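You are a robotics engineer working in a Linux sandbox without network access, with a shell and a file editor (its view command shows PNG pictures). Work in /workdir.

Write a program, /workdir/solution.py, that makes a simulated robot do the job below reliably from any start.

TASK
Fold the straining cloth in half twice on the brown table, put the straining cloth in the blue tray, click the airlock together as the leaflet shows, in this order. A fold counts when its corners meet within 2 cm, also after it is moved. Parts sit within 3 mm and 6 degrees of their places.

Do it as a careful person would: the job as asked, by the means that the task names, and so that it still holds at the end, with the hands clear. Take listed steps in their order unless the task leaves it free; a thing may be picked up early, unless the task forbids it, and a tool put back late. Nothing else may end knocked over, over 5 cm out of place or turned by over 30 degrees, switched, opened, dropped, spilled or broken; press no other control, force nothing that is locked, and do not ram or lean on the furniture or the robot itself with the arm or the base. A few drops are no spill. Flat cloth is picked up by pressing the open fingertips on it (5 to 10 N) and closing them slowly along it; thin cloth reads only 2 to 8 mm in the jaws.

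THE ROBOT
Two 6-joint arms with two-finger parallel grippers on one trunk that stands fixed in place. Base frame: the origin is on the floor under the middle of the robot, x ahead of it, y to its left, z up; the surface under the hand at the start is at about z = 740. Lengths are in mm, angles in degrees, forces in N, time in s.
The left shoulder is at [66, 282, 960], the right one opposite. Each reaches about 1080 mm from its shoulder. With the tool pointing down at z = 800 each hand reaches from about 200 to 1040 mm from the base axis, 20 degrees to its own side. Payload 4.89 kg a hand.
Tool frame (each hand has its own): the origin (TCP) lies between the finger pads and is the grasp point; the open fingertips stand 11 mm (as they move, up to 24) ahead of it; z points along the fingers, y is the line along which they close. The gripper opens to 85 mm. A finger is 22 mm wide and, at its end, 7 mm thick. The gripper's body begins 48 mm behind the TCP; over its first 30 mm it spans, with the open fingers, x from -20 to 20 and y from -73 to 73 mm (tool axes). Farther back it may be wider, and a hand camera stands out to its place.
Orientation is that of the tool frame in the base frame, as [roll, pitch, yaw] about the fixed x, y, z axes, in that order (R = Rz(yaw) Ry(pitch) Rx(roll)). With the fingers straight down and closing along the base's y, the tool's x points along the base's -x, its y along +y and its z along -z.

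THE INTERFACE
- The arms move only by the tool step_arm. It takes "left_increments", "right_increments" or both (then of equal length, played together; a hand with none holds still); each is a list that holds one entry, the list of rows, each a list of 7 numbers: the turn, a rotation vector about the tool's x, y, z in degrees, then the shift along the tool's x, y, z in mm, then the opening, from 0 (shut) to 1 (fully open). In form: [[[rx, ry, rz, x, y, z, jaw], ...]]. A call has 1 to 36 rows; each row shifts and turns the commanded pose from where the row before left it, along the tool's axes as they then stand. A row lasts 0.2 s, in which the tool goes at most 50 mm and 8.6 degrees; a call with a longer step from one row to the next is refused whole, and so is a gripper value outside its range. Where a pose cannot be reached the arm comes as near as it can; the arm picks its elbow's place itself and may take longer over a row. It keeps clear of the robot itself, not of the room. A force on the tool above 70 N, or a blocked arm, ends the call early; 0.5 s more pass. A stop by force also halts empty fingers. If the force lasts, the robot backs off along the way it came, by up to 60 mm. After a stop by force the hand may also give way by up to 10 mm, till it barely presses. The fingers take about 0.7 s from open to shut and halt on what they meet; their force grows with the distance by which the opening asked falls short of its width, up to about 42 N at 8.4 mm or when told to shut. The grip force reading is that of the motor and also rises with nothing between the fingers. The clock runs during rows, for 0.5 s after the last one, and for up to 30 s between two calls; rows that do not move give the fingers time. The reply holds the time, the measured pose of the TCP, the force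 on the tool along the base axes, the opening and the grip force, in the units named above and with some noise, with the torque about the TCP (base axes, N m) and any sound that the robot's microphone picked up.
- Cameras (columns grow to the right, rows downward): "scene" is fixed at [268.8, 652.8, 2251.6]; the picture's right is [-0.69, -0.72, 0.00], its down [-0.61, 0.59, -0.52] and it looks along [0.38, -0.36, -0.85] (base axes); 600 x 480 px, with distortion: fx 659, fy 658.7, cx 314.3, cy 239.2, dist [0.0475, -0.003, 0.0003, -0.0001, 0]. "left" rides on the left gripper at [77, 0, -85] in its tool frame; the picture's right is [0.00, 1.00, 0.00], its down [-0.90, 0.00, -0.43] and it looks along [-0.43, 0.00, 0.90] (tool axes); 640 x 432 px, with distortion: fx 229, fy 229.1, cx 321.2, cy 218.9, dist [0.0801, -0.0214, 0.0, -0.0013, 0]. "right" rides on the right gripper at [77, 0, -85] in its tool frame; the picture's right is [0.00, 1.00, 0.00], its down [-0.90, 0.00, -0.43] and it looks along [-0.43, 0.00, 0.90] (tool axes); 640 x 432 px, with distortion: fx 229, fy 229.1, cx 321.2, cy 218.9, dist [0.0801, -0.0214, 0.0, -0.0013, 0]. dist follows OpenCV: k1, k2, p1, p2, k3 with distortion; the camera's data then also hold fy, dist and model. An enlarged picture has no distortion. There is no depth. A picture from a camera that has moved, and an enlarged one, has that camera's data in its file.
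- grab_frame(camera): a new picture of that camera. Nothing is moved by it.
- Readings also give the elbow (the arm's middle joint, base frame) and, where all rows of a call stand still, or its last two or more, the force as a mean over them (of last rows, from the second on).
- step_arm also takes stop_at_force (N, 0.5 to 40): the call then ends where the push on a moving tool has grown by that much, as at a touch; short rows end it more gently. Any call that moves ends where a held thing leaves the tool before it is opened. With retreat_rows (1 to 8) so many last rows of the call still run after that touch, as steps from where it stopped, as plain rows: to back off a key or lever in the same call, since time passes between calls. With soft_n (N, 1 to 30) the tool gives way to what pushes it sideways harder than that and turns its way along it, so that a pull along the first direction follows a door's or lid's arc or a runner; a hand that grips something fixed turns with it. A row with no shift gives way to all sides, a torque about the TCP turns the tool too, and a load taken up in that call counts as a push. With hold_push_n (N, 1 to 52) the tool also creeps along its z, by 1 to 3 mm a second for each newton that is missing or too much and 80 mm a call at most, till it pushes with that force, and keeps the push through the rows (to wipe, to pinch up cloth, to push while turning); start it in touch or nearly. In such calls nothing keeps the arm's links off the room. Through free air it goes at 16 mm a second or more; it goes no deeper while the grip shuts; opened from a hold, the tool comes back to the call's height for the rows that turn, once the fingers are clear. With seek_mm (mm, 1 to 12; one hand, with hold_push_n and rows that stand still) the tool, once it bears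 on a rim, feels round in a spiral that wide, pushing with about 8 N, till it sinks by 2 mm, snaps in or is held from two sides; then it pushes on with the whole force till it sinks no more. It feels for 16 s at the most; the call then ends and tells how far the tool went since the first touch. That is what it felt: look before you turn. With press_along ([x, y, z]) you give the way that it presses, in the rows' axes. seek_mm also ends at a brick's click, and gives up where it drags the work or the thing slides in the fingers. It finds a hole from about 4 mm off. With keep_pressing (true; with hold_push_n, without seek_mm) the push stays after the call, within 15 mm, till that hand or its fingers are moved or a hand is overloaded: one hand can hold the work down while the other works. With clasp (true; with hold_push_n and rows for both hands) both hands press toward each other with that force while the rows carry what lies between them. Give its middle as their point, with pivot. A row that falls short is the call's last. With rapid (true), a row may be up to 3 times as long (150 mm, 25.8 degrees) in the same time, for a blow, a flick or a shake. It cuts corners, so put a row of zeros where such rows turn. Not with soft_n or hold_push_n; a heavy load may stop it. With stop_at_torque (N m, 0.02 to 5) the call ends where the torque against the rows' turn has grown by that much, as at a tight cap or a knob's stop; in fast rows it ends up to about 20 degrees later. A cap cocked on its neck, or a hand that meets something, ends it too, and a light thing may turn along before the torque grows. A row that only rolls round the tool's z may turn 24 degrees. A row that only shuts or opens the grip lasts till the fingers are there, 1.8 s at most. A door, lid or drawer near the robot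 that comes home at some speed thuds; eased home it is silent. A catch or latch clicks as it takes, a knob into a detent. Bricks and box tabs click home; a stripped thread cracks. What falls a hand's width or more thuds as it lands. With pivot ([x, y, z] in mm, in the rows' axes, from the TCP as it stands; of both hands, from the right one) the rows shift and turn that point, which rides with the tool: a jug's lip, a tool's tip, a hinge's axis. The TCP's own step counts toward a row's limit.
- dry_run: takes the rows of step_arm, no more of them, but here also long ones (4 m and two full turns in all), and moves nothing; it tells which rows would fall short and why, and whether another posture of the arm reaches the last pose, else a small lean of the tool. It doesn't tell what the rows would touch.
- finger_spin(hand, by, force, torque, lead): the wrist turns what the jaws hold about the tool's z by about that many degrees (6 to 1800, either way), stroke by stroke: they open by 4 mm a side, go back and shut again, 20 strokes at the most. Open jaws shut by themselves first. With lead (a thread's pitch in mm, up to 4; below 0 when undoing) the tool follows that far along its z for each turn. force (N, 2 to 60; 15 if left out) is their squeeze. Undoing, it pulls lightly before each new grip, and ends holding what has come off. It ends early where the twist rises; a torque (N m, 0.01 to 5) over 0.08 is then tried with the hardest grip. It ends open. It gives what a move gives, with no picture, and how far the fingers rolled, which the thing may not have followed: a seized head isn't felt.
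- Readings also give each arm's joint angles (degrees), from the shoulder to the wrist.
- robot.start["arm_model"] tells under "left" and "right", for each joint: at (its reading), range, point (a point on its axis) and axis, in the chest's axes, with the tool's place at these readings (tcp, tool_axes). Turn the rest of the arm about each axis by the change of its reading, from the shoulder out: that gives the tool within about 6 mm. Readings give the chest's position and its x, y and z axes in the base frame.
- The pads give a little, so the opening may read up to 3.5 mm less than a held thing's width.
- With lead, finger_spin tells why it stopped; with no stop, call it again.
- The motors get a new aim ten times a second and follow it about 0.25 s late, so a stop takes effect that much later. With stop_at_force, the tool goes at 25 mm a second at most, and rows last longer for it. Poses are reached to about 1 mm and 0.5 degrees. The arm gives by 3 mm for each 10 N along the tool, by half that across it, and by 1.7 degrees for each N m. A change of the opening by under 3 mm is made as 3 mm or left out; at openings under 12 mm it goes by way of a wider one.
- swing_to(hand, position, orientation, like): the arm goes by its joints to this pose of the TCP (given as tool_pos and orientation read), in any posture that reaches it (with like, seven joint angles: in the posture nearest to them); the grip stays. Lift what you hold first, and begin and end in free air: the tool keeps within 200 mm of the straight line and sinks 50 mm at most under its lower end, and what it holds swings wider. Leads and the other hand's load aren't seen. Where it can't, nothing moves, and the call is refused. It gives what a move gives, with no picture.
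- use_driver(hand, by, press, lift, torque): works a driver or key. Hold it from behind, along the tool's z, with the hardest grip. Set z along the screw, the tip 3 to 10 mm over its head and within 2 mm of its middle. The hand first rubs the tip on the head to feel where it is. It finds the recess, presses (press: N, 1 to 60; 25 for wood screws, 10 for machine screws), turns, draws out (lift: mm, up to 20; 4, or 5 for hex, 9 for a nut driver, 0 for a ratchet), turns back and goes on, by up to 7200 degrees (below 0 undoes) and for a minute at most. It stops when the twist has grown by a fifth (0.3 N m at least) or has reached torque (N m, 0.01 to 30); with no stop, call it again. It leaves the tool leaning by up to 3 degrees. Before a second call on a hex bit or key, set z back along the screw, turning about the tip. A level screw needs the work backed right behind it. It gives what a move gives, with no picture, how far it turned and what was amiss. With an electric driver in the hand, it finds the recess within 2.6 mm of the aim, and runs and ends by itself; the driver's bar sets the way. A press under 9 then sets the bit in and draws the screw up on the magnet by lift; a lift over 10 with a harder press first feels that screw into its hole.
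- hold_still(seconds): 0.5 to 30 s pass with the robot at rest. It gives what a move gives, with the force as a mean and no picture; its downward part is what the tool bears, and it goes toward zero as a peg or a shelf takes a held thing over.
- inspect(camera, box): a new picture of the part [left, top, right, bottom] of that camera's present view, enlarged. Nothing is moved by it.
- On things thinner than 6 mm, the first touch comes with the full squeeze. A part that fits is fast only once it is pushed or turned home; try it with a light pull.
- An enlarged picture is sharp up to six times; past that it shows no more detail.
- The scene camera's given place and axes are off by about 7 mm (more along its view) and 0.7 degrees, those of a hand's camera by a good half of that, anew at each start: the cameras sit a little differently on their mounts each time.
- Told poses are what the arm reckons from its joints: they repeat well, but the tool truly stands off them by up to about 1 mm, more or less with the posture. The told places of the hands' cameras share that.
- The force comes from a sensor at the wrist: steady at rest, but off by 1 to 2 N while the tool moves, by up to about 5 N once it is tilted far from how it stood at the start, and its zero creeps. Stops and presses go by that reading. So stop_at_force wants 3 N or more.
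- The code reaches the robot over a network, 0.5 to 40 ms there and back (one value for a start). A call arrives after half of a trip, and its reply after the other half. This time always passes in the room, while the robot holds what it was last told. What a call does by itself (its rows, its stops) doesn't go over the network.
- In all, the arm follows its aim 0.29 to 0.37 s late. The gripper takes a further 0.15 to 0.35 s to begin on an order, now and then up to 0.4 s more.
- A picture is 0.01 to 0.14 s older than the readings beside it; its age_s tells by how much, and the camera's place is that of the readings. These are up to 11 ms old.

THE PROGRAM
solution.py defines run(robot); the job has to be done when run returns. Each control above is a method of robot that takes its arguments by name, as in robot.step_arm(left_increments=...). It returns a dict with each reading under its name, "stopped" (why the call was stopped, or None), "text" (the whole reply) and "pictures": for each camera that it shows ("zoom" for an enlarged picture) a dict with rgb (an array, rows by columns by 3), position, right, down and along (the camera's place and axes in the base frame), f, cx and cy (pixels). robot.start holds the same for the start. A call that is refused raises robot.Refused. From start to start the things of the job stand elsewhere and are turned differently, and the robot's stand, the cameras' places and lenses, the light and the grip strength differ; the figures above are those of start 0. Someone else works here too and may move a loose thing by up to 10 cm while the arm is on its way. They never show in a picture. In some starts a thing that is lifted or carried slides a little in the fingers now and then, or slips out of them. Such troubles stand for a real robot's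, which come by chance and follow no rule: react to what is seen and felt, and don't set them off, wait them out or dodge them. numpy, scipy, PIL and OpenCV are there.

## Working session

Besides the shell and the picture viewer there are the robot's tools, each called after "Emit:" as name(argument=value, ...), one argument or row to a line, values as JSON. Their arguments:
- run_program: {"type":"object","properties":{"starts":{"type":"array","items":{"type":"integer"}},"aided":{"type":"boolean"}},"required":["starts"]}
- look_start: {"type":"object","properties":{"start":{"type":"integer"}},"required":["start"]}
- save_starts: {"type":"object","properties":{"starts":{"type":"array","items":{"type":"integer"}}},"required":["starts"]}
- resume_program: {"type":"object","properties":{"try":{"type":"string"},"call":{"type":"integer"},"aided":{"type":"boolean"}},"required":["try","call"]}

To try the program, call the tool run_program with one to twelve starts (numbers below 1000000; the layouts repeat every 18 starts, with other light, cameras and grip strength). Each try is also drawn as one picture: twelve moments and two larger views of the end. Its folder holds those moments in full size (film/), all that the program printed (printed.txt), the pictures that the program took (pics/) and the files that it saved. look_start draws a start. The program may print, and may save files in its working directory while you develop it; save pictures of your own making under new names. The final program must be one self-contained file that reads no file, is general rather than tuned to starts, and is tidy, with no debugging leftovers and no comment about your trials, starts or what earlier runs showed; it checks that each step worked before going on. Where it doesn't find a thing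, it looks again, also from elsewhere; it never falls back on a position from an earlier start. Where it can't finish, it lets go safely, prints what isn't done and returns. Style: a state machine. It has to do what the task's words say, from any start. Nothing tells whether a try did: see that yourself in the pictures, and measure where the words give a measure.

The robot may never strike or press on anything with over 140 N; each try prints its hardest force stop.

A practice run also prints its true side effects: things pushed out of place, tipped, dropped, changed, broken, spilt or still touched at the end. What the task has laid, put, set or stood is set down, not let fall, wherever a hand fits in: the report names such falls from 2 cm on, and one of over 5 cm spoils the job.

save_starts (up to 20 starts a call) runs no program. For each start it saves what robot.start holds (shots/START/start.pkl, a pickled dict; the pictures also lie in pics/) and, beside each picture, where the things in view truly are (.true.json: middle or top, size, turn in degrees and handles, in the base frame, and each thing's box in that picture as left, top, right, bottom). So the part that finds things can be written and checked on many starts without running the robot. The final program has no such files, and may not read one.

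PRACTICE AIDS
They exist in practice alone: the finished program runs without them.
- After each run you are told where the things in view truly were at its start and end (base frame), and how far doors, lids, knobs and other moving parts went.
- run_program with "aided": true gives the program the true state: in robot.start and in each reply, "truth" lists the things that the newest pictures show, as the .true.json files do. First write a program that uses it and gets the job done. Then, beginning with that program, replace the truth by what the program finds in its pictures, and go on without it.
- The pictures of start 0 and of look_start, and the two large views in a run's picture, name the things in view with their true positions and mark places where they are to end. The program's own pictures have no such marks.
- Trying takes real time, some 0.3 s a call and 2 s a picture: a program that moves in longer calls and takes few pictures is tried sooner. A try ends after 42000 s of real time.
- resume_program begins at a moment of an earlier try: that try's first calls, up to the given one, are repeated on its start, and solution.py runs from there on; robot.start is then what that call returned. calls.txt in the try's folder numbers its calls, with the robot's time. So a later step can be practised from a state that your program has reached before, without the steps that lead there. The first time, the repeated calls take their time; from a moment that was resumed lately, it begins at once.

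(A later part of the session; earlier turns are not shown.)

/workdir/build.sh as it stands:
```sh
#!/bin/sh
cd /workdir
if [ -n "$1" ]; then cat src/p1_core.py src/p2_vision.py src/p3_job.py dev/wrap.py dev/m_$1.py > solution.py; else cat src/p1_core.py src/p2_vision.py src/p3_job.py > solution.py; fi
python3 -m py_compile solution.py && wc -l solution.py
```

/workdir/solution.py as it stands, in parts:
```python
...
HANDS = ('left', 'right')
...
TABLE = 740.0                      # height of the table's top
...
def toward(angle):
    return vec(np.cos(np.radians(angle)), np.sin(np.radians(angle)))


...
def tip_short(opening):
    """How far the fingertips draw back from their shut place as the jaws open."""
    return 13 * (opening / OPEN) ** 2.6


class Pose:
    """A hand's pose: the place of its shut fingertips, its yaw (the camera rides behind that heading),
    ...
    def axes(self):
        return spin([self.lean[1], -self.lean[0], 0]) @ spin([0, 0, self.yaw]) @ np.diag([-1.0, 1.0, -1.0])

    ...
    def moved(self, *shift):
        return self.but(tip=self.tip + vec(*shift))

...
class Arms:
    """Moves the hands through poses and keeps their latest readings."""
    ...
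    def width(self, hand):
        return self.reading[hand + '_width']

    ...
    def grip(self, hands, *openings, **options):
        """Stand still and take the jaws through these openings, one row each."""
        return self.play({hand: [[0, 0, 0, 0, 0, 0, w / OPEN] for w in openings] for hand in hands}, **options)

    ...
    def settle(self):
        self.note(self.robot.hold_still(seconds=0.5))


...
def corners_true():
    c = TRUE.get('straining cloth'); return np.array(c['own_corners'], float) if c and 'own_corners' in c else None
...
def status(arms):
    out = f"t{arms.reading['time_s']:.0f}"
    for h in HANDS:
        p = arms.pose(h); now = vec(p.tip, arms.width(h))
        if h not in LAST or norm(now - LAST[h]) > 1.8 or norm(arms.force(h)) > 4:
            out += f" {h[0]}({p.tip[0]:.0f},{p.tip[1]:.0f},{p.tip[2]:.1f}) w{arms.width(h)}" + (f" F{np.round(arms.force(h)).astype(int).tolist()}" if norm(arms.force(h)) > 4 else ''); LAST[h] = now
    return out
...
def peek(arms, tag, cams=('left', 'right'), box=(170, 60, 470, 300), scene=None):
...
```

```bash
cd /workdir; sed -n 400,745p src/p3_job.py; cat dev/wrap.py dev/m_full.py dev/m_air.py
```

```text
        hand, part, _ = self.grasp
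        pose = pose.but(jaw=None)
        self.arms.go(hand, pose.moved(0, 0, 12), step=15)
        self.arms.touch({hand: [pose.moved(0, 0, -1.5)]}, 3)
        self.let_go()

    def let_go(self):
        (hand, part, _), self.grasp = self.grasp, None
        self.arms.grip([hand], 2 * part.radius + 16)
        self.arms.go(hand, in_reach(hand, self.arms.pose(hand).moved(0, 0, 45)), step=15)

    def move(self, part, spot):
        """Set the bell or the cap on another spot with the right hand, carrying it low."""
        place = self.locate('right', part)
        lean = max(lean_for('right', each, TABLE + 45) for each in (place, spot))
        here, there = (astride(each, max(TABLE + 3, part.top - 20), bearing('right', each), lean, 2 * part.radius)
                       for each in (place, spot))
        self.take('right', part, here)
        self.arms.go('right', there.moved(0, 0, 40).but(jaw=None), step=30)
        self.set_down(there)
        self.bench.place[part.name] = spot

    def put_back(self):
        """Return a held part to where it was taken from."""
        if self.holding():
            hand, _, pose = self.grasp
            self.bench.travel(TRAVEL + 20 if hand == 'left' else 0, **{hand: in_reach(hand, pose.moved(0, 0, 40))})
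            self.set_down(pose)


# ---------------------------------------------------------------- the job

FOLDING, LAYING, TIDYING, CLICKING = STEPS = ('folding the cloth twice', 'laying it in the tray',
                                              'putting the tray back', 'clicking the airlock together')
TRAY_ASIDE = vec(128, -470)        # the tray waits here, x from the table's edge, while the cloth needs the room
PARKING = [vec(x, y) for y in (-555, -480) for x in (905, 975, 1045)]


class Job:
    """The state machine. Each state does one step and gives the next state."""

    def __init__(self, robot):
        self.bench = Bench(robot)
        self.arms, self.parts, self.cloth = self.bench.arms, PartWork(self.bench), None
        self.tray_home = self.outline = self.front = self.last_spread = None
        self.folds, self.tray_fetched = 0, False
        self.loose = [CHAMBER, BELL, CAP]
        self.undone = set(STEPS)

    # Getting ready

    def survey(self):
        bench, place = self.bench, self.bench.place
        place['jar'] = bench.search('left', 'jar', lambda *scene: find_jar(*scene, True))
        bench.calibrate('left', 'jar', LID_TOP, 70, lambda *scene: find_jar(*scene, True), 190)
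        bench.locate_jar(True)
        place['chamber'] = bench.search('left', 'chamber', lambda *scene: find_block(*scene, bench.solids('jar')))
        place['cap'] = bench.search('right', 'cap', find_cap)
        bench.calibrate('right', 'cap', TABLE + CAP_HEIGHT / 2, 50, find_cap, 260)
        place['bell'] = bench.search('right', 'bell', find_bell)
        self.cloth = ClothWork(bench, bench.locate_edge())
        return self.shift_tray

    def slide_tray(self, middle, angle):
        """Take the tray by its near wall and slide it, along the front of the table for the way across."""
        def at(place, turn):
            return Pose(vec(place - (TRAY / 2 - 2) * toward(turn), TABLE + 12), turn + 90)

        now, turn = self.bench.locate_tray()
        if norm(now - middle) < 12 and abs(turn - angle) < 5:
            return True
        self.bench.use('right', at(now, turn).moved(0, 0, 22).but(jaw=20))
        if self.arms.touch({'right': [at(now, turn)]}, 5):
            raise Trouble("the fingers met something at the tray's wall")
        self.arms.grip(['right'], 0)
        if self.arms.width('right') < HELD:
            raise Trouble("the tray's wall was missed")
        self.tray_home = self.tray_home or (now, turn)
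        front = self.cloth.edge + TRAY_ASIDE[0]
        self.arms.go('right', at(vec(front, now[1]), 0), at(vec(front, middle[1]), 0), at(middle, angle), step=15)
        self.arms.grip(['right'], 16)
        self.arms.go('right', at(middle, angle).moved(0, 0, 40), step=15)
        return False

    def shift_tray(self):
        self.tray_fetched = False
        there = self.slide_tray(TRAY_ASIDE + (self.cloth.edge, 0), 0)
        return self.park_parts if there else self.shift_tray

    def park_parts(self):
        def free_spot(view, *_):
            return next((spot for spot in PARKING for plan in [Plan.around(view, vec(spot, TABLE), 32, 1)]
                         if plan.seen.all() and np.mean(abs(plan.warmth) > 0.12) < 0.01), None)

        for part in (BELL, CAP):
            x, y = self.bench.place[part.name]
            if x < self.cloth.edge + 375 + part.radius and y > self.cloth.line - 220:
                self.parts.move(part, self.bench.search('right', 'free spot', free_spot))
        return self.assess_cloth

    # The cloth

    def assess_cloth(self):
        """Choose the next step from the way the cloth lies."""
        outline = self.outline = self.cloth.see()
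        _, angle, length, width = bounding_box(outline.points)
        even = area(outline.points) > 0.86 * length * width and abs(width - CLOTH / 2) < 25
        if outline.points[:, 0].min() < self.cloth.edge - 4:
            return self.push_in
        if self.folds == 2 and even and length < CLOTH / 2 + 30:
            self.undone.discard(FOLDING)
            return self.put_in_tray if self.tray_fetched else self.fetch_tray
        self.undone.add(FOLDING)
        if self.tray_fetched:
            return self.shift_tray
        if self.folds and even and abs(length - CLOTH) < 25:
            return self.second_fold if abs(angle) < 25 else self.turn_strip
        self.folds = 0
        front = self.front = next((edge for edge in outline.edges() if edge.inward[0] > 0.75), None)
        if front and front.clean and front.length > CLOTH - 10 and outline.cover > 0.72:
            return self.first_fold
        if front and front.length > 250 and outline.cover > 0.6 and self.last_spread == self.spread_by_pinch:
            return self.spread_by_front
        return self.spread_by_pinch

    def push_in(self):
        """Slide cloth that stands out over the table's edge back onto it."""
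        points = self.outline.points
        front = points[points[:, 0] < self.cloth.edge]
        spot = self.outline.pinch_spot(vec(self.cloth.edge + 30, front[:, 1].mean()), toward(90), OPEN)
        self.cloth.slide({'right': spot}, 0, OPEN, 2 ** self.folds, spot, [(spot + (45, 0), 0)])
        return self.assess_cloth

    def spread_by_pinch(self):
        """Pinch both ends of an edge and lay the cloth out from them."""
        edges, heaped = self.outline.edges(), self.outline.cover < 0.35
        if self.last_spread == self.spread_by_front:
            edges.sort(key=lambda edge: abs(edge.inward[0]) > 0.75)
        self.last_spread = self.spread_by_pinch
        self.cloth.pinch(self.cloth.plan_pinch(self.outline, edges[:6], 36 if heaped else 48))
        self.cloth.hang(350)
        self.cloth.pull_taut()
        self.cloth.draw_on(285 if heaped else 305)
        return self.assess_cloth

    def spread_by_front(self):
        """Lay the cloth out anew from the corners of its front side."""
        self.last_spread = self.spread_by_front
        self.cloth.take_front(self.front.middle, self.front.inward, self.front.length, 1, self.cloth.line)
        self.cloth.hang_front()
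        self.cloth.pull_taut()
        self.cloth.draw_on(CLOTH - 8)
        return self.assess_cloth

    def first_fold(self):
        """Take the front side of the spread cloth and fold it onto the opposite one."""
        cloth = self.cloth
        self.last_spread = self.spread_by_front
        cloth.take_front(self.front.middle, self.front.inward, self.front.length, 1, cloth.line)
        cloth.hang_front()
        left, right = cloth.drape()
        if norm(left - right) < CLOTH - 12:
            raise Trouble('a lower corner of the cloth is turned in')
        cloth.close_fold((left + right) / 2, left_of(unit(right - left)), 1)
        self.folds = 1
        return self.assess_cloth

    def turn_strip(self):
        """Turn the once folded cloth on the table till one of its ends faces the robot."""
        middle, angle, _, _ = bounding_box(self.outline.points)
        along = toward(angle % 180)
        across, turn, y = -left_of(along), 180 - angle % 180, self.cloth.line
        track = [(vec(self.cloth.edge + toward(gone) @ (CLOTH / 4, CLOTH / 2) + max(0, gone - 75), y),
                  turn * gone / 90) for gone in range(15, 91, 15)]
        spots = {'left': middle + 112 * along + 22 * across, 'right': middle - 112 * along - 38 * across}
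        self.cloth.slide(spots, 70 - turn, 56, 2, middle, track)
        return self.assess_cloth

    def front_side(self):
        """The middle of the folded cloth's side that faces the robot, the way in from it, and its length."""
        middle, angle, _, _ = bounding_box(self.outline.points)
        inward = toward(wrap(angle, 90))
        depth, across = ((self.outline.points - middle) @ way for way in (inward, left_of(inward)))
        right, left = np.percentile(across[depth < depth.min() + 65], (3, 97))
        front = np.median(depth[(depth < 0) & (across > right + 10) & (across < left - 10)])
        return middle + front * inward + (left + right) / 2 * left_of(inward), inward, left - right

    def second_fold(self):
        """Take the near end of the strip and fold it onto the other; the corners are on the right of both."""
        cloth = self.cloth
        middle, inward, width = self.front_side()
        cloth.take_front(middle, inward, width, 2, cloth.line + 20)
        cloth.hang_front()
        left, right = cloth.drape()
        along = unit(left - right)
        cloth.close_fold(right + width / 2 * along, -left_of(along), 2)
        self.folds = 2
        return self.assess_cloth

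    def fetch_tray(self):
        """Bring the tray up beside the folded cloth, where both hands reach it."""
        beside = self.outline.points[:, 1].min() - TRAY / 2 - 22
        self.tray_fetched = self.slide_tray(vec(self.cloth.edge + TRAY_ASIDE[0], beside), 0)
        return self.assess_cloth if self.tray_fetched else self.fetch_tray

    def put_in_tray(self):
        """Take the folded cloth by the side that has its corners and lay it in the tray, crease first."""
        cloth = self.cloth
        middle, inward, width = self.front_side()
        tray, angle = self.bench.locate_tray()
        cloth.take_front(middle, inward, width, 4, middle[1])
        cloth.carry((-4, 30, 58), (25, 110, 45), (80, 185, 38), step=25)
        cloth.check_hold()
        cloth.lay_end(tray - 76 * toward(angle), toward(angle),
                      ((150, 185, 38), (166, 168, 38), (136, 142, 40), (86, 96, 45), (42, 50, 48), (BITE + 5, 28, 50),
                       (BITE + 2, 20, 50)))
        cloth.release(18, (-24, 6), (-55, 50))
        return self.check_tray

    def check_tray(self):
        tray, angle = self.bench.locate_tray()
        outline = self.bench.search('right', 'cloth', lambda view, *_: find_cloth(view, tray - 160, tray + 160))
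        if max(abs((outline.points - tray) @ toward(angle + turn)).max() for turn in (0, 90)) > TRAY / 2:
            raise Trouble('the cloth is not wholly in the tray')
        self.undone.discard(LAYING)
        return self.return_tray

    def return_tray(self):
        if self.tray_home and not self.slide_tray(*self.tray_home):
            return self.return_tray
        self.undone.discard(TIDYING)
        return self.take_part

    # The airlock

    def hand_over(self):
        """Bring the next part within the left hand's reach."""
        part = self.loose[0]
        self.bench.place[part.name] = self.bench.search('right', part.name, part.find)
        self.parts.move(part, vec(self.cloth.edge + 105, self.cloth.line + 60))
        return self.take_part

    def take_part(self):
        """Pick up the next part with the lean that the left hand will need over the jar."""
        part = self.loose[0]
        if norm(self.bench.place[part.name] - ARM_AXIS['left'][:2]) > 930:
            return self.hand_over
        place = self.parts.locate('left', part)
        lean = max(lean_for('left', self.bench.place['jar'], TRAVEL), lean_for('left', place, TABLE + 90))
        poses = [astride(place, part.top - part.bite, bearing('left', place) + turn, lean, 2 * part.radius + 22)
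                 for turn in (0, 30, -30, 60, -60, 90, -90)]
        pose = max((pose for pose in poses if reachable('left', pose)),
                   key=lambda pose: min(self.bench.clearance(pose, 'jar'), 20))
        self.parts.take('left', part, pose.but(jaw=2 * part.radius).standing(part.top - part.bite))
        return self.seat_part

    def seat_part(self):
        """Lower the held part into its place on the jar and let go."""
        if not self.parts.holding():
            return self.take_part
        _, part, taken = self.parts.grasp
        jar = self.bench.locate_jar(part is CHAMBER)
        lowest = part.seated - part.bite if part is not BELL else CHAMBER.seated + 1
        home = astride(jar, lowest, bearing('left', jar), norm(taken.lean), 2 * part.radius).but(jaw=None)
        above = home.moved(0, 0, part.entry + 8)
        self.arms.go('left', in_reach('left', above.moved(0, 0, 18)), above, step=20)
        if not self.arms.touch({'left': [home.moved(0, 0, -5)]}):
            raise Trouble(f'nothing bears the {part.name}')
        entered = home.tip[2] + min(2 + part.entry / 2, 8)
        for force, options in ((9, {}), (12, {'seek_mm': 6})):
            if self.arms.pose('left').tip[2] > entered:
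                self.arms.press('left', force, [self.arms.jaw['left']] * 6, **options)
        if self.arms.pose('left').tip[2] > entered:
            raise Trouble(f'the {part.name} did not go in')
        if not self.parts.holding():
            return self.take_part
        self.parts.let_go()
        return self.press_part

    def press_part(self):
        """Press the part home with the fingertips, and feel that its top is where it belongs."""
        part, jar = self.loose[0], self.bench.place['jar']
        lean = lean_for('left', jar, part.seated + 15)
        home = astride(jar + min(lean, 8) * toward(bearing('left', jar)), part.seated, bearing('left', jar), lean,
                       part.pressed_at)
        self.arms.go('left', in_reach('left', home.moved(0, 0, 30)))
        self.arms.grip(['left'], part.pressed_at)
        if not self.arms.touch({'left': [home.moved(0, 0, -5)]}):
            raise Trouble(f'the {part.name} is not on the jar')
        self.arms.heard = ''
        for force in (12,) if part is BELL else (25, 50):
            if 'snap' not in self.arms.heard:
                self.arms.press('left', force, [part.pressed_at] * 10)
        self.arms.go('left', home.moved(0, 0, 6))
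        self.arms.touch({'left': [home.moved(0, 0, -5)]}, 3, step=1)
        proud = self.arms.pose('left').tip[2] - home.tip[2]
        self.arms.go('left', in_reach('left', home.moved(0, 0, 35)))
        if 'snap' not in self.arms.heard and proud > 1.8:
            raise Trouble(f'the {part.name} did not go home')
        self.loose.pop(0)
        return self.take_part if self.loose else self.finish

    def finish(self):
        self.bench.travel(**REST)
        self.undone.discard(CLICKING)
        return None

    # Trouble

    def after_trouble(self, state):
        """Make things safe, and give the state from which to try again."""
        if state == self.seat_part:
            return self.seat_part
        self.let_go()
        if state in (self.push_in, self.spread_by_pinch, self.spread_by_front, self.first_fold, self.turn_strip,
                     self.second_fold, self.put_in_tray):
            return self.assess_cloth
        return state

    def let_go(self):
        """Put down whatever is held, and take the hands out of the way."""
        if self.cloth:
            self.cloth.put_down()
        self.parts.put_back()
        for hand in HANDS:
            self.arms.grip([hand], max(self.arms.jaw[hand], 20))
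        self.bench.travel(**REST)


def run(robot):
    job = Job(robot)
    state, visits = job.survey, Counter()
    try:
        while state:
            visits[state] += 1
            if visits[state] > (24 if state == job.assess_cloth else 9):
                raise Trouble(f'{state.__name__} has been tried too often')
            try:
                state = state()
            except (Trouble, robot.Refused) as trouble:
                print(f'{state.__name__}: {trouble}')
                state = job.after_trouble(state)
    except (Trouble, robot.Refused) as trouble:
        print(f'giving up: {trouble}')
        job.let_go()
    print('not done: ' + ', '.join(step for step in STEPS if step in job.undone) if job.undone else 'done')


# ======================= development wrapper
import json, os, time, traceback
LOG = open('log.txt', 'w'); T0 = time.time(); TRUE = {}; SHOTS = [0]; STATE = ['init']; JOB = []
def log(*a): print(*a, file=LOG, flush=True)
def r1(v): return np.round(np.asarray(v, float), 1).tolist()
def corners_true():
    c = TRUE.get('straining cloth'); return np.array(c['own_corners'], float) if c and 'own_corners' in c else None
def gaps():
    k = corners_true()
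    if k is None: return None
    D = np.linalg.norm(k[:, None] - k[None], axis=2); return np.round(np.sort(D[np.triu_indices(4, 1)])).astype(int).tolist()
LAST = {}
def status(arms):
    out = f"t{arms.reading['time_s']:.0f}"
    for h in HANDS:
        p = arms.pose(h); now = vec(p.tip, arms.width(h))
        if h not in LAST or norm(now - LAST[h]) > 1.8 or norm(arms.force(h)) > 4:
            out += f" {h[0]}({p.tip[0]:.0f},{p.tip[1]:.0f},{p.tip[2]:.1f}) w{arms.width(h)}" + (f" F{np.round(arms.force(h)).astype(int).tolist()}" if norm(arms.force(h)) > 4 else ''); LAST[h] = now
    return out
_look = Camera.look
def look(self, low, high, z):
    v = _look(self, low, high, z); SHOTS[0] += 1; name = f'{SHOTS[0]:03d}_{STATE[0]}_{self.hand[0]}'
    TRUE.update({t['name']: t for t in self.arms.reading.get('truth', [])})
    cv2.imwrite(name + '.png', v.rgb[..., ::-1])
    json.dump({**{k: np.asarray(x).tolist() for k, x in v.picture.items() if k != 'rgb'}, 'tool_axes': v.tool_axes.tolist(), 'error': self.error.tolist(), 'region': [r1(low), r1(high)], 'truth': list(TRUE.values())}, open(name + '.json', 'w'))
    log('   shot', name[:3]); return v
Camera.look = look
_note = Arms.note
CALLS = [0]
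def note(self, reply):
    out = _note(self, reply); CALLS[0] += 1
    extra = [l[:150] for l in reply['text'].splitlines() if any(k in l for k in ('heard', 'out of reach', 'would meet', 'first touch', 'stopped')) and 'as much as was asked' not in l]
    if extra: log('      !', *extra)
    return out
Arms.note = note
def traced(owner, name, after=None):
    fn = getattr(owner, name)
    def wrapped(self, *a, **kw):
        out = fn(self, *a, **kw)
        log(f'  {name}', after(self, out, *a) if after else '', status(self.arms if hasattr(self, 'arms') else self)); return out
    wrapped.__name__ = name; setattr(owner, name, wrapped)
NAMES = {'jar': 'starter jar', 'chamber': 'airlock chamber', 'bell': 'airlock bell', 'cap': 'airlock cap'}
def off(name, p):
    t = TRUE.get(NAMES[name]); return f'{name} {r1(p)}' + (f" off {r1(p - vec(*t['centre'][:2]))}" if t else '')
traced(Bench, 'locate', lambda s, out, h, name, *a: off(name, out))
traced(Bench, 'calibrate', lambda s, out, h, *a: np.round(s.camera[h].error, 2).tolist())
traced(Bench, 'locate_tray', lambda s, out: f"{r1(out[0])} {out[1]:.1f} true {[(t.get('centre'), t.get('yaw')) for n, t in TRUE.items() if 'tray' in n]}")
def seen(s, o):
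    k = corners_true(); b = bounding_box(o.points)
    return (f"cover {o.cover:.2f} box {r1(b[0])} a{b[1]:.0f} {b[2]:.0f}x{b[3]:.0f} line {s.line:.0f}\n      true {None if k is None else k.astype(int).tolist()} gaps {gaps()}\n      edges "
            + '; '.join(f"{np.round(e.left).astype(int).tolist()}{np.round(e.right).astype(int).tolist()} L{e.length:.0f} m{e.merit:.0f}{' clean' * bool(e.clean)}" for e in o.edges()[:4]) + '\n     ')
traced(ClothWork, 'see', seen)
traced(ClothWork, 'see_corners', lambda s, out, *a: f"{r1(out)} L{norm(out[0]-out[1]):.0f} true {None if corners_true() is None else corners_true().astype(int).tolist()}")
for n in ('pinch', 'hang', 'pull_taut', 'slide', 'take_overhang', 'lay_end', 'draw_on'): traced(ClothWork, n)
_fs = filled_share
def filled_share(*a):
    v = _fs(*a); log(f'  filled {v:.2f}'); return v
traced(Bench, 'locate_edge', lambda s, out: out)
_me = mount_error
def mount_error(*a):
    e, d = _me(*a); log(f'  disagreement {d:.2f}'); return e, d
def peek(arms, tag, cams=('left', 'right'), box=(170, 60, 470, 300), scene=None):
    for c in cams:
        if c == 'scene':
            S = arms.robot.start['pictures']['scene']; v = View(S, np.eye(3), np.zeros(6)); m = v.pixels(scene); r = 75
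            b = [int(x) for x in (*np.clip(m - r, 0, (440, 320)), *np.clip(m + r, 160, (600, 480)))]
        else: b = list(box)
        rep = arms.note(arms.robot.inspect(camera=c, box=b)); TRUE.update({t['name']: t for t in rep.get('truth', [])})
        cv2.imwrite(f'p{SHOTS[0]:03d}_{STATE[0]}_{tag}_{c[0]}.png', np.asarray(rep['pictures']['zoom']['rgb'])[..., ::-1])
    k = corners_true(); log(f'  peek {tag}', None if k is None else k.round().astype(int).tolist(), gaps())
def around(owner, name, before=None, after=None):
    fn = getattr(owner, name)
    def wrapped(self, *a, **kw):
        if before: before(self, *a)
        out = fn(self, *a, **kw)
        if after: after(self, *a)
        return out
    wrapped.__name__ = name; setattr(owner, name, wrapped)
for n in ('take', 'set_down'): traced(PartWork, n)
traced(Arms, 'press', lambda s, out, h, f, *a: f); traced(Arms, 'touch', lambda s, out, *a: out); traced(Arms, 'can_move', lambda s, out, *a: out)
STATES = [n for n in 'survey shift_tray park_parts assess_cloth spread_by_pinch spread_by_front first_fold turn_strip second_fold put_in_tray check_tray fetch_tray push_in return_tray hand_over take_part seat_part press_part finish'.split() if hasattr(Job, n)] + list(globals().get('MORE_STATES', []))
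TRACE = []
def stated(name):
    fn = getattr(Job, name)
    def wrapped(self):
        STATE[0] = name; JOB[:] = [self]; log(f'== {name} c{CALLS[0]} rt{time.time()-T0:.0f}', status(self.arms))
        if name in ('spread_by_pinch', 'spread_by_front', 'first_fold'): TRACE.append({'spread_by_pinch': 'P', 'spread_by_front': 'E', 'first_fold': 'F'}[name] + f'{self.outline.cover:.2f}')
        if name in ('turn_strip', 'second_fold') and gaps(): TRACE.append(f'{name[:4]}{gaps()[:2]}')
        if name in ('put_in_tray', 'return_tray') and gaps() and not any(t.startswith(name[:4]) for t in TRACE): TRACE.append(f'{name[:4]}[{gaps()[-1]}]')
        jump = detour(self, name)
        if jump is not False: return jump
        try: return fn(self)
        except Exception as e: log('  TROUBLE', repr(e), status(self.arms)); raise
    wrapped.__name__ = name; setattr(Job, name, wrapped)
for n in STATES: stated(n)
_run = run
def run(robot):
    try: _run(robot)
    except Exception:
        log(traceback.format_exc()); print('CRASH', traceback.format_exc()[-400:])
    log('TRACE', *TRACE); print(*TRACE, f'rt={time.time()-T0:.0f}')
START = int(os.getcwd().split('start')[-1].split('_')[0])
START = int(os.getcwd().split('start')[-1].split('_')[0])
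FLIP = START % 18 in (3, 7, 10, 14)
def detour(job, name):
    if name.startswith('spread') and (sum(t[0] in 'PEF' for t in TRACE) > 5 or any(t.startswith(('turn', 'seco')) for t in TRACE)): return job.return_tray
    if name == 'check_tray' and TRACE.count('ct') > 1: return job.return_tray
    if name == 'check_tray': TRACE.append('ct')
    return False
folding = lambda: STATE[0] in ('first_fold', 'second_fold', 'put_in_tray')
around(ClothWork, 'tow', after=lambda s, *a: peek(s.arms, 'towed', ['right']))
around(ClothWork, 'take_overhang', after=lambda s, *a: peek(s.arms, 'taken'))
around(ClothWork, 'hang_front', after=lambda s, *a: STATE[0] == 'second_fold' and peek(s.arms, 'hangs', ['scene'], scene=(545, s.line, 900)))
around(ClothWork, 'release', before=lambda s, *a: folding() and peek(s.arms, 'laid'))
_carry = ClothWork.carry
def carry(self, *st, **kw):
    _carry(self, *st, **kw)
    if STATE[0] == 'put_in_tray': peek(self.arms, 'hangs', ['scene'], scene=(680, self.line, 850))
ClothWork.carry = carry
if FLIP:
    def second_fold(self):
        STATE[0] = 'second_fold'; log('== second_fold FLIP', f'c{CALLS[0]}'); TRACE.append(f'secoFLIP{gaps()[:2]}')
        cloth = self.cloth; middle, inward, width = self.front_side()
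        cloth.take_front(middle, inward, width, 2, cloth.line + 20)
        cloth.carry((-4, 14, 62), (-40, 50, 58), (-75, 87, 50), step=25); R = CLOTH / 2 - BITE
        cloth.carry(*[(30 + R * toward(a)[0], .9 * R * toward(a)[1], l) for a, l in ((120, 40), (90, 15), (65, 0))], step=25)
        c = []
        for hand, (y, _) in cloth.hold.items():
            low, high = (cloth.edge + 135, y - 80), (cloth.edge + 260, y + 70)
            c.append(find_cloth(self.bench.camera[hand].look(low, high, TABLE), low, high, least=600).outermost(vec(1, SIDE[hand])))
        along = unit(c[0] - c[1]); log('  corners', r1(c))
        cloth.lay_end(c[1] + width / 2 * along, -left_of(along), ((-BITE - 30, 62, -11), (-BITE - 12, 26, -20), (-BITE - 8, 13, -22)))
        cloth.release(22, (36, 1), (44, 27))
        self.outline = cloth.see(); TRACE.append(f'flipped{gaps()[-1]}'); m, a, _, _ = bounding_box(self.outline.points); a = wrap(a, 90)
        cloth.slide({'right': m}, -80, OPEN, 4, m, [(m + (15 * min(1, t / 45), 0), t * (180 - a) / 180) for t in range(15, 181, 15)])
        self.folds = 2
        return self.assess_cloth
    Job.second_fold = second_fold
def detour(job, name):
    if name == 'assess_cloth': return job.return_tray
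    return False
_move = PartWork.move
def move(self, part, spot): return _move(self, part, spot - (62, 0) if spot[1] > -300 else spot)
PartWork.move = move
```

```bash
cd /workdir; ls runs | grep ^016; grep -n "" runs/016_start294/log.txt | sed -n '/second_fold/,/check_tray/p' | cut -c1-260 | head -70; cat dev/s_fold.py; python3 dev/s_fold.py '016_*'
```

```text
016_start288
016_start291
016_start292
016_start293
016_start294
016_start295
016_start297
016_start298
016_start300
016_start302
016_start304
016_start305
101:== second_fold c144 rt1963 t276
102:  slide  t285 r(601,-50,836.8) w85.2
103:  peek towed [[573, -131, 736], [577, -124, 727], [904, -142, 741], [906, -144, 741]] [3, 12, 328, 330, 331, 333]
104:  take_overhang  t298 l(591,16,744.0) w2.4 F[-3, -2, 6] r(591,-116,744.5) w2.0 F[2, 1, 5]
105:  peek taken [[573, -133, 754], [573, -122, 754], [901, -136, 741], [903, -139, 741]] [4, 11, 328, 329, 330, 331]
106:  peek hangs [[545, -133, 1112], [544, -122, 1114], [522, -139, 781], [541, -142, 780]] [11, 19, 332, 332, 334, 335]
107:   shot 029
108:   shot 030
109:  see_corners [[629.5, 27.6], [635.8, -141.2]] L169 true [[686, -133, 847], [685, -122, 848], [636, -138, 743], [635, -140, 742]] t312 l(694,16,828.7) w2.0 r(694,-116,829.1) w2.0
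110:  lay_end  t315 l(651,9,754.9) w2.0 r(657,-125,754.3) w2.0
111:  peek laid [[641, -141, 768], [641, -130, 768], [625, -134, 743], [625, -136, 742]] [2, 11, 30, 30, 31, 31]
112:== assess_cloth c169 rt2435 t319 l(591,10,810.7) w16.0 r(597,-124,810.1) w16.0
113:   shot 031
114:  see cover 0.26 box [696.2, -56.5] a-4 177x175 line -70
115:      true [[610, -135, 741], [602, -123, 741], [626, -134, 742], [625, -136, 741]] gaps [2, 14, 15, 16, 26, 26]
116:      edges [624, 27][608, -135] L163 m239; [608, -135][777, -150] L170 m211; [791, 26][624, 27] L167 m210 clean; [777, -150][791, 26] L177 m181 clean
117:      t325 l(639,330,989.0) w16.0 r(775,-129,1076.2) w85.2
118:== fetch_tray c172 rt2450 t325
119:   shot 032
120:  locate_tray [723.4, -466.9] 0.4 true [(None, -90.0), ([722.0, -468.0, 751.0], -90.0)] t328 r(820,-260,1105.6) w85.2
121:  touch False t334 r(611,-468,752.5) w19.6
122:== fetch_tray c181 rt2505 t342 r(608,-286,792.1) w16.0
123:   shot 033
124:  locate_tray [722.5, -290.5] 0.0 true [(None, -90.0), ([721.0, -290.0, 751.0], -90.0)] t347 r(820,-261,1105.1) w16.0
125:== assess_cloth c184 rt2519 t347
126:   shot 034
127:  see cover 0.26 box [696.1, -57.0] a-4 177x175 line -70
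128:      true [[610, -135, 741], [602, -123, 741], [626, -134, 742], [625, -136, 741]] gaps [2, 14, 15, 16, 26, 26]
129:      edges [624, 28][609, -135] L163 m240 clean; [609, -135][778, -150] L170 m214 clean; [790, 26][624, 28] L166 m207 clean; [778, -150][790, 26] L177 m182 clean
130:      t350 r(776,-129,1076.8) w84.8
131:== put_in_tray c187 rt2528 t350
132:   shot 035
133:  locate_tray [722.3, -290.2] -0.4 true [(None, -90.0), ([721.0, -290.0, 751.0], -90.0)] t353 r(819,-261,1104.9) w84.8
134:  slide  t362 r(601,-53,837.7) w84.8
135:  peek towed [[571, -134, 736], [576, -123, 726], [592, -133, 742], [592, -135, 741]] [2, 16, 22, 22, 25, 25]
136:  take_overhang  t374 l(592,15,745.7) w2.0 F[-2, -1, 9] r(592,-121,745.8) w2.0 F[3, 1, 4]
137:  peek taken [[573, -135, 756], [571, -121, 757], [591, -133, 741], [590, -135, 741]] [2, 14, 23, 24, 28, 29]
138:  peek hangs [[661, -135, 940], [659, -121, 942], [588, -133, 743], [588, -134, 742]] [1, 14, 210, 211, 212, 213]
139:  lay_end  t385 l(667,-222,758.9) w2.0 r(665,-357,760.0) w2.0
140:  peek laid [[649, -370, 774], [647, -357, 775], [631, -266, 747], [630, -265, 746]] [2, 13, 97, 98, 109, 110]
141:== check_tray c209 rt2899 t389 l(611,-222,808.8) w18.0 r(610,-357,808.9) w18.0
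import sys,re,glob,json,numpy as np
for run in sorted(glob.glob('/workdir/runs/'+sys.argv[1])):
    L=open(run+'/log.txt').read()
    for m in re.finditer(r'see_corners (\[\[.*?\]\]) L(\d+) true (\[\[.*?\]\]).*?lay_end  t\d+ l\((\d+),(\S+),\S+\).*? r\((\d+),(\S+?),.*?peek laid (\[\[.*?\]\]).*?true (\[\[.*?\]\])',L,re.S):
        seen,up,laid,end=[np.array(json.loads(m.group(i))) for i in (1,3,8,9)]
        held=[i for i in range(4) if up[i,2]>790]; low=[i for i in range(4) if i not in held]
        two=int(m.group(2))<250; out=[]
        for i in sorted(held,key=lambda i:-up[i,1]):
            j=min(low,key=lambda j:abs(up[j,1]-up[i,1])); tip=int(m.group(6 if two or up[i,1]<up[held,1].mean() else 4))
            e=end[i]-(end[low].mean(0) if two else end[j])
            out.append(f"bite{tip-laid[i,0]:3d} z{laid[i,2]-740:2d} land{end[i,0]-tip:4d} err({e[0]:3.0f},{e[1]:3.0f},{end[i,2]-741:2d}) low{laid[j,0]-up[j,0]:3d},{end[j,0]-laid[j,0]:2d}")
        print(run[-3:],'2' if two else '1',' | '.join(out))
288 1 bite 13 z24 land -25 err( -5,  0, 0) low  0, 0 | bite 13 z25 land -23 err( -4, -1, 1) low -1, 1
288 2 bite 14 z27 land -26 err( -6,  7, 1) low  0, 0 | bite 15 z28 land -23 err( -3,  1, 1) low  0, 0
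291 1 bite 10 z22 land -23 err( -1, -3, 0) low  0, 0 | bite 16 z27 land -23 err( -2,  2, 0) low  0, 0
293 1 bite 13 z26 land -29 err( -9, -2, 0) low  0, 0 | bite 14 z25 land -21 err(  0, -4, 1) low  0, 0
293 2 bite 13 z24 land -24 err( -4,  8, 1) low  0, 0 | bite 13 z25 land -21 err( -0, -0, 3) low  0, 0
294 1 bite 14 z25 land -27 err( -6, -3, 0) low  0, 0 | bite 14 z26 land -26 err( -4, -2, 0) low -1, 0
294 2 bite 16 z28 land -55 err(-24, 12, 0) low-11, 1 | bite 16 z28 land -47 err(-16,  0, 0) low-11, 1
295 1 bite 12 z24 land -21 err(  1,  1, 1) low  0, 0 | bite 18 z29 land -28 err( -6,  3, 7) low  0, 0
297 1 bite 12 z24 land -27 err( -1,  1, 2) low -1,-4 | bite 19 z30 land -30 err( -8,  5, 1) low  0, 0
297 2 bite 11 z25 land -19 err(  2, -4, 2) low  0,-1 | bite 14 z28 land -19 err(  2, -4, 3) low  0,-1
302 1 bite 14 z25 land -26 err( -4, -1, 0) low  0,-1 | bite 14 z26 land -29 err( -7, -2, 0) low -1, 0
304 1 bite 16 z26 land -27 err( -7,  0, 4) low  2, 0 | bite 13 z25 land -26 err( -3, -2, 1) low  0,-1
304 2 bite 13 z25 land -23 err( -1,  4, 1) low  0, 0 | bite 13 z26 land -19 err(  3, -4, 2) low  0, 0
305 1 bite 15 z27 land -28 err( -8, -5, 2) low  1, 0 | bite 15 z25 land -28 err( -6,  0, 1) low  0, 0
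305 2 bite 14 z25 land -24 err( -3,  6, 1) low  0, 0 | bite 13 z25 land -19 err(  2, -2, 7) low  0, 0
```

```bash
cd /workdir; grep -n "" runs/016_start300/log.txt | sed -n '/assess_cloth/,$p' | cut -c1-260 | head -120; ls runs/016_start300 | head -100 | tr '\n' ' '
```

```text
62:== assess_cloth c116 rt564 t169
63:   shot 030
64:  see cover 0.26 box [799.0, -26.9] a42 258x158 line -70
65:      true [[813, 72, 741], [895, 36, 754], [722, -89, 741], [772, 51, 749]] gaps [47, 90, 124, 149, 185, 214]
66:      edges [823, 104][733, -151] L271 m235; [733, -151][899, 43] L256 m208; [823, 104][698, -34] L187 m191; [899, 43][698, -34] L216 m122
67:      t174 r(775,-131,1078.8) w85.2
68:== spread_by_pinch c119 rt580 t174
69:  can_move True t174
70:  press 7 t184 l(836,74,742.1) w2.0 F[0, -1, 8] r(753,-115,742.1) w36.4
71:  press 7 t192 l(836,74,742.1) w2.0 F[-1, 0, 8] r(754,-115,742.0) w2.4 F[0, 1, 6]
72:  pinch  t193 l(836,74,766.5) w2.0 r(754,-116,765.3) w2.0
73:  hang  t197 l(543,31,1090.1) w2.0 r(544,-172,1090.5) w2.0
74:  touch False t202 l(543,109,1090.1) w2.0 r(544,-250,1091.0) w2.0
75:  pull_taut  t202 l(542,103,1090.4) w2.0 r(543,-244,1089.7) w2.0
76:  draw_on  t211 l(901,103,792.3) w21.9 r(899,-245,791.7) w21.9
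77:== assess_cloth c130 rt1101 t211
78:   shot 031
79:  see cover 0.55 box [872.5, -90.2] a-53 340x314 line -70
80:      true [[888, 128, 754], [654, -61, 741], [856, -317, 741], [703, -109, 742]] gaps [69, 258, 301, 301, 326, 446]
81:      edges [652, -59][856, -315] L328 m404 clean; [893, 138][652, -59] L311 m388 clean; [652, -59][901, -278] L332 m308
82:      t216 l(640,329,989.8) w21.9 r(775,-130,1076.0) w85.2
83:== spread_by_pinch c133 rt1118 t216
84:  can_move True t216
85:  press 7 t233 l(688,-50,741.5) w2.4 F[-1, 1, 6] r(866,-273,740.2) w48.5
86:  press 7 t237 l(688,-50,741.4) w2.4 F[-1, 1, 8] r(866,-273,741.7) w2.0 F[-2, 0, 7]
87:  pinch  t238 l(689,-50,765.6) w2.4 r(866,-273,765.5) w2.0
88:  hang  t242 l(545,71,1090.0) w2.4 r(543,-209,1090.5) w2.0
89:  touch True t244 l(544,77,1091.1) w2.4 r(544,-217,1090.6) w2.0
90:  pull_taut  t244 l(543,72,1089.8) w2.4 r(543,-211,1090.4) w2.0
91:  draw_on  t254 l(920,71,792.3) w22.4 r(919,-210,791.0) w21.9
92:== assess_cloth c144 rt1543 t254
93:   shot 032
94:  see cover 0.89 box [760.7, -73.9] a89 334x309 line -70
95:      true [[617, 92, 743], [882, 84, 742], [881, -239, 750], [611, -238, 741]] gaps [265, 270, 323, 330, 421, 423]
96:      edges [616, 96][612, -237] L333 m409 clean; [612, -237][912, -242] L300 m361 clean; [916, 92][616, 96] L300 m349 clean; [912, -242][916, 92] L334 m332 clean
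97:      t259 l(641,331,989.4) w22.4 r(775,-130,1075.6) w85.2
98:== first_fold c147 rt1559 t259
99:  slide  t268 l(600,47,845.8) w56.4 r(600,-187,844.8) w56.4
100:  peek towed [[578, 92, 726], [837, 89, 742], [840, -235, 750], [574, -237, 729]] [260, 267, 324, 329, 419, 420]
101:  TROUBLE Trouble('the overhanging side was not taken flat') t286 l(567,105,890.5) w63.9 r(568,-246,887.6) w64.4
102:== assess_cloth c162 rt1770 t292 l(640,330,989.6) w63.9 r(639,-401,989.6) w64.4
103:   shot 033
104:  see cover 0.85 box [723.6, -72.4] a-90 335x295 line -70
105:      true [[578, 91, 724], [836, 89, 742], [840, -235, 750], [573, -236, 730]] gaps [259, 268, 324, 327, 418, 419]
106:      edges [585, 93][579, -232] L325 m418 clean; [870, 99][585, 93] L285 m353 clean; [579, -232][871, -238] L293 m346 clean; [871, -238][870, 99] L337 m331 clean
107:      t296 r(776,-130,1074.9) w85.2
108:== push_in c165 rt1781 t296
109:  slide  t304 r(648,-72,836.2) w85.2
110:== assess_cloth c170 rt1837 t304
111:   shot 034
112:  see cover 0.79 box [732.2, -77.6] a-88 339x288 line -70
113:      true [[583, 57, 728], [836, 89, 742], [850, -238, 749], [593, -224, 741]] gaps [255, 258, 281, 327, 396, 398]
114:      edges [589, 63][595, -223] L287 m360; [595, -223][882, -239] L287 m333; [882, -239][870, 99] L338 m332 clean; [870, 99][589, 63] L283 m316 clean
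115:      t308 r(775,-129,1076.3) w85.2
116:== push_in c173 rt1846 t308
117:  slide  t317 r(647,18,836.0) w85.2
118:== assess_cloth c178 rt1907 t317
119:   shot 035
120:  see cover 0.73 box [735.4, -73.7] a-89 344x288 line -70
121:      true [[619, 65, 741], [836, 88, 742], [850, -238, 750], [590, -213, 741]] gaps [218, 261, 280, 326, 381, 389]
122:      edges [620, 68][593, -213] L282 m375; [882, -239][869, 99] L338 m333 clean; [593, -213][882, -239] L291 m326; [869, 99][620, 68] L251 m301
123:      t321 r(776,-130,1076.1) w85.2
124:== spread_by_pinch c181 rt1919 t321
125:  can_move True t321
126:  press 7 t344 l(617,-183,741.6) w2.4 F[1, -1, 7] r(862,-206,740.2) w48.5
127:  press 7 t350 l(617,-183,741.6) w2.4 F[0, 0, 7] r(863,-206,741.9) w2.0 F[0, 0, 6]
128:  pinch  t351 l(617,-183,766.6) w2.4 r(861,-206,765.1) w2.0
129:  hang  t356 l(542,52,1089.9) w2.4 r(542,-191,1089.4) w2.0
130:  touch True t357 l(542,60,1089.4) w2.4 r(542,-200,1089.7) w2.0
131:  pull_taut  t358 l(543,54,1090.3) w2.4 r(543,-194,1089.6) w2.0
132:  draw_on  t367 l(920,52,791.6) w22.4 r(921,-193,793.4) w21.9
133:== assess_cloth c192 rt2430 t367
134:   shot 036
135:  see cover 0.76 box [770.7, -73.6] a4 304x301 line -70
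136:      true [[611, 64, 746], [642, -201, 743], [892, -184, 747], [881, 77, 742]] gaps [251, 261, 267, 270, 367, 375]
137:      edges [611, 67][644, -234] L303 m406 clean; [911, 78][611, 67] L301 m362 clean; [644, -234][932, -212] L289 m330 clean; [932, -212][911, 78] L290 m290 clean
138:      t372 l(640,331,987.7) w22.4 r(774,-130,1075.0) w85.2
139:== spread_by_front c195 rt2445 t372
140:  slide  t382 l(600,31,845.4) w56.4 r(600,-171,845.7) w56.4
141:  peek towed [[576, 76, 729], [576, -189, 733], [845, -186, 757], [842, 73, 742]] [259, 265, 266, 270, 373, 377]
142:  take_overhang  t394 l(591,64,742.1) w1.5 r(590,-205,742.0) w2.0
143:  peek taken [[575, 75, 750], [579, -187, 748], [845, -186, 757], [842, 73, 742]] [259, 262, 266, 267, 370, 376]
144:  touch True t399 l(542,70,1093.9) w1.2 r(544,-209,1092.5) w2.0
145:  pull_taut  t401 l(543,64,1093.8) w1.2 r(542,-205,1095.2) w2.0
146:  draw_on  t411 l(941,64,791.6) w22.4 r(940,-203,790.5) w21.9
147:== assess_cloth c213 rt2777 t411
148:   shot 037
149:  see cover 0.88 box [767.6, -71.3] a-1 340x300 line -70
150:      true [[939, 74, 742], [933, -188, 742], [605, -187, 747], [604, 81, 741]] gaps [262, 268, 328, 335, 424, 425]
151:      edges [605, 80][603, -218] L298 m404 clean; [603, -218][937, -221] L334 m377 clean; [940, 75][605, 80] L336 m375 clean; [937, -221][940, 75] L296 m313 clean
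152:      t416 l(642,331,990.3) w22.4 r(776,-130,1076.3) w85.2
153:== spread_by_pinch c216 rt2793 t416
154:== return_tray c216 rt2793 t416
155:   shot 038
156:  locate_tray [722.4, -465.1] 0.5 true [(None, -90.0), ([721.0, -469.0, 751.0], -90.0)] t419 r(819,-260,1105.2) w85.2
157:  touch False t426 r(610,-466,752.5) w20.1
158:== return_tray c225 rt2860 t434 r(652,-324,791.6) w16.0
159:   shot 039
160:  locate_tray [767.1, -310.7] 8.3 true [(None, -82.0), ([767.0, -313.0, 751.0], -82.0)] t440 r(820,-261,1104.6) w16.0
161:== take_part c228 rt2875 t440
162:   shot 040
163:  locate chamber [731.1, 254.2] off [-0.9, 0.2] t445 l(802,234,947.2) w22.4 r(640,-400,990.1) w16.0
164:   shot 041
165:  filled 1.00
166:  touch False t451 l(731,254,781.7) w56.4
167:  take  t454 l(731,254,821.7) w33.7
168:== seat_part c238 rt2921 t454
169:   shot 042
170:  locate jar [867.9, 297.6] off [-0.1, 0.6] t458 l(924,288,973.0) w33.7
171:  touch True t462 l(867,298,887.1) w33.7
172:== press_part c245 rt2964 t465 l(868,298,931.9) w49.6
173:  touch True t470 l(867,298,921.8) w19.6
174:  press 25 t473 l(868,297,921.3) w20.1 F[-3, 0, 26]
175:      ! heard: snap
176:  press 50 t475 l(868,297,919.8) w20.7 F[-8, 0, 50]
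177:  touch True t478 l(868,297,920.6) w19.6 F[-2, -2, 5]
178:== take_part c253 rt3029 t479 l(869,299,951.7) w19.6
179:== hand_over c253 rt3029 t479
180:   shot 043
181:   shot 044
001_survey_l.json 001_survey_l.png 002_survey_l.json 002_survey_l.png 003_survey_l.json 003_survey_l.png 004_survey_l.json 004_survey_l.png 005_survey_l.json 005_survey_l.png 006_survey_l.json 006_survey_l.png 007_survey_l.json 007_survey_l.png 008_survey_l.json 008_survey_l.png 009_survey_r.json 009_survey_r.png 010_survey_r.json 010_survey_r.png 011_survey_r.json 011_survey_r.png 012_survey_r.json 012_survey_r.png 013_survey_r.json 013_survey_r.png 014_survey_r.json 014_survey_r.png 015_survey_r.json 015_survey_r.png 016_survey_r.json 016_survey_r.png 017_shift_tray_r.json 017_shift_tray_r.png 018_shift_tray_r.json 018_shift_tray_r.png 019_park_parts_r.json 019_park_parts_r.png 020_park_parts_r.json 020_park_parts_r.png 021_park_parts_r.json 021_park_parts_r.png 022_park_parts_r.json 022_park_parts_r.png 023_park_parts_r.json 023_park_parts_r.png 024_park_parts_r.json 024_park_parts_r.png 025_park_parts_r.json 025_park_parts_r.png 026_park_parts_r.json 026_park_parts_r.png 027_park_parts_r.json 027_park_parts_r.png 028_park_parts_r.json 028_park_parts_r.png 029_park_parts_r.json 029_park_parts_r.png 030_assess_cloth_r.json 030_assess_cloth_r.png 031_assess_cloth_r.json 031_assess_cloth_r.png 032_assess_cloth_r.json 032_assess_cloth_r.png 033_assess_cloth_r.json 033_assess_cloth_r.png 034_assess_cloth_r.json 034_assess_cloth_r.png 035_assess_cloth_r.json 035_assess_cloth_r.png 036_assess_cloth_r.json 036_assess_cloth_r.png 037_assess_cloth_r.json 037_assess_cloth_r.png 038_return_tray_r.json 038_return_tray_r.png 039_return_tray_r.json 039_return_tray_r.png 040_take_part_l.json 040_take_part_l.png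 041_take_part_l.json 041_take_part_l.png 042_seat_part_l.json 042_seat_part_l.png 043_hand_over_r.json 043_hand_over_r.png 044_hand_over_r.json 044_hand_over_r.png 045_hand_over_r.json 045_hand_over_r.png 046_take_part_l.json 046_take_part_l.png 047_take_part_l.json 047_take_part_l.png 048_take_part_l.json 048_take_part_l.png 049_take_part_l.json 049_take_part_l.png 050_take_part_l.json 050_take_part_l.png 
```

```bash
cd /workdir; ls runs/016_start300 | grep -v "^[0-9p]"; sed -n 150,165p runs/016_start300/calls.txt | cut -c1-400; ls runs/016_start300/p03*; ls runs/016_start300/pics | head; cat runs/016_start300/printed.txt
```

```text
calls.txt
film
film.png
log.txt
solution.py
150 262.1 s step_arm
151 263.2 s step_arm
152 264.7 s step_arm
153 266.2 s step_arm
154 267.9 s step_arm
155 268.0 s inspect
156 271.8 s step_arm
157 274.4 s step_arm
158 278.5 s step_arm
159 280.7 s step_arm
160 283.2 s step_arm
161 286.0 s step_arm
162 286.9 s step_arm
163 287.8 s step_arm
164 291.9 s step_arm
165 294.4 s step_arm
runs/016_start300/p032_first_fold_towed_r.png
runs/016_start300/p036_spread_by_front_taken_l.png
runs/016_start300/p036_spread_by_front_taken_r.png
runs/016_start300/p036_spread_by_front_towed_r.png
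000_left.json
000_left.png
000_right.json
000_right.png
000_scene.json
000_scene.png
005_zoom.json
005_zoom.png
008_zoom.json
008_zoom.png
park_parts: the right hand stopped short of [ 976. -555.  782.]: stopped in row 6 (right hand): the held thing left the tool; the commanded pose is now the measured one
first_fold: the overhanging side was not taken flat
take_part: the bell is not where it was
take_part: the bell is not where it was
take_part: the bell is not where it was
take_part: the bell is not where it was
take_part: the bell is not where it was
take_part: the bell is not where it was
take_part: the bell is not where it was
giving up: take_part has been tried too often
not done: folding the cloth twice, laying it in the tray, clicking the airlock together
P0.26 P0.55 F0.89 P0.73 E0.76 P0.88 retu[425] rt=3643
```

```bash
cd /workdir; grep -n "locate_edge" runs/016_start300/log.txt; cat > dev/m_res.py <<'EOF'
def detour(job, name): return False
def run(robot):
    arms = Arms(robot); edge = EDGE
    arms.jaw = {h: 64 for h in HANDS}
    hold = {'left': (-70 + 333 / 2 - 16, 90), 'right': (-70 - 333 / 2 + 16, 90)}
    def lower_tip_at(y, yaw, x, z, jaw, lean=62):
        pose = Pose((edge + x, y, TABLE + z), yaw, (lean, 0), jaw)
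        return pose.moved(*(jaw / 2 * np.insert(toward(lean), 1, 0) + tip_short(jaw) * pose.axes[:, 2]))
    print(status(arms)); peek(arms, 'a')
    print(arms.grip(hold, 0), arms.reading['text'][:900]); print(status(arms)); peek(arms, 'b')
    arms.settle(); print([arms.width(h) for h in HANDS]); print(corners_true())
EOF
E=$(grep "locate_edge" runs/016_start300/log.txt | awk '{print $2}'); sed -i "s/EDGE/$E/" dev/m_res.py; cp solution.py dev/sol_016.py; ./build.sh res; cp -r src dev/src_016
```

```text
23:  locate_edge 593.0 t70 r(677,-30,961.9) w85.2
1434 solution.py
```

Emit:
resume_program(
  try="016_start300",
  call=158,
  aided=true,
)

```text
start 300: the program ran to its end; ended at 282 s after 6 calls; force stops 0; side effects: al cloth is still touched; picture: runs/017_start300/film.png
truly, at the start (base frame, mm): straining cloth middle [805.0, -14.0, 760.0], its own corners [[813.0, 72.0, 741.0], [895.0, 36.0, 754.0], [722.0, -89.0, 741.0], [772.0, 51.0, 749.0]], 26% lying open; brown table top [918.0, -25.0, 740.0], turned -90.0 degrees; tray top [764.0, -309.0, 744.0], turned -82.0 degrees; starter jar middle [868.0, 297.0, 804.0], turned -76.0 degrees; airlock bell middle [903.0, -92.0, 756.0], turned 20.0 degrees; airlock chamber middle [732.0, 254.0, 781.0], turned 9.0 degrees; airlock cap middle [958.0, -268.0, 748.0], turned 12.0 degrees; blue tray middle [764.0, -309.0, 751.0], turned -82.0 degrees; drying block middle [732.0, 254.0, 752.0], turned -81.0 degrees
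truly, at the end (base frame, mm): straining cloth middle [730.0, -74.0, 741.0], its own corners [[571.0, 86.0, 749.0], [836.0, 89.0, 742.0], [840.0, -235.0, 750.0], [573.0, -235.0, 753.0]], 89% lying open; brown table top [918.0, -25.0, 740.0], turned -90.0 degrees; tray top [721.0, -469.0, 744.0], turned -90.0 degrees; starter jar middle [868.0, 297.0, 804.0], turned -76.0 degrees; airlock chamber middle [732.0, 254.0, 781.0], turned 9.0 degrees; airlock cap middle [973.0, -554.0, 748.0], turned -9.0 degrees; drying block middle [732.0, 254.0, 752.0], turned -81.0 degrees; blue tray middle [721.0, -469.0, 751.0], turned -90.0 degrees
t278 l(590,80,742.3) w14.5 r(591,-220,742.5) w13.6
None time_s: 280.8
left_tool_pos: [568.9, 79.7, 753.8]
left_orientation: [-118.3, 0.1, -90.0]
left_contact_force: [-0.4, 0.9, 0.6]
left_mean force: [-0.49, 0.9, 0.48]
left_torque: [-0.06, -0.04, -0.07]
left_width: 8.3
left_gripper_force: 47.3
left_joint angles: [31.7, 59.4, 0.0, 118.9, 236.0, 117.6, 106.3]
left_elbow: [368.0, 221.8, 1176.0]
right_tool_pos: [570.4, -219.8, 755.1]
right_orientation: [-117.4, 0.0, -90.1]
right_contact_force: [0.9, 0.8, 3.3]
right_mean force: [0.39, 0.59, 2.32]
right_torque: [-0.19, -0.32, -0.11]
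right_width: 1.5
right_gripper_force: 48.4
right_joint angles: [12.1, 62.0, 0.0, 131.5, 255.5, 100.8, -84.4]
right_elbow: [425.9, -334.9, 1159.2]
left joints allow a turn about the tool's z of: [280.0, -70.0]
right joints allow a turn about the tool's z of: [260.0, -90.0]
chest position: [-0.2, 0.0, 960.1]
chest axes: [[1.0, 0.0, 0.0001], [0.0, 1.0, 0.0], [-0.0001, 0.0, 
t281 l(590,80,742.4) w8.3 r(592,-220,744.1) w1.5
[8.3, 1.5]
[[ 571.   86.  749.]
 [ 836.   89.  742.]
 [ 840. -235.  750.]
 [ 573. -235.  753.]]
```

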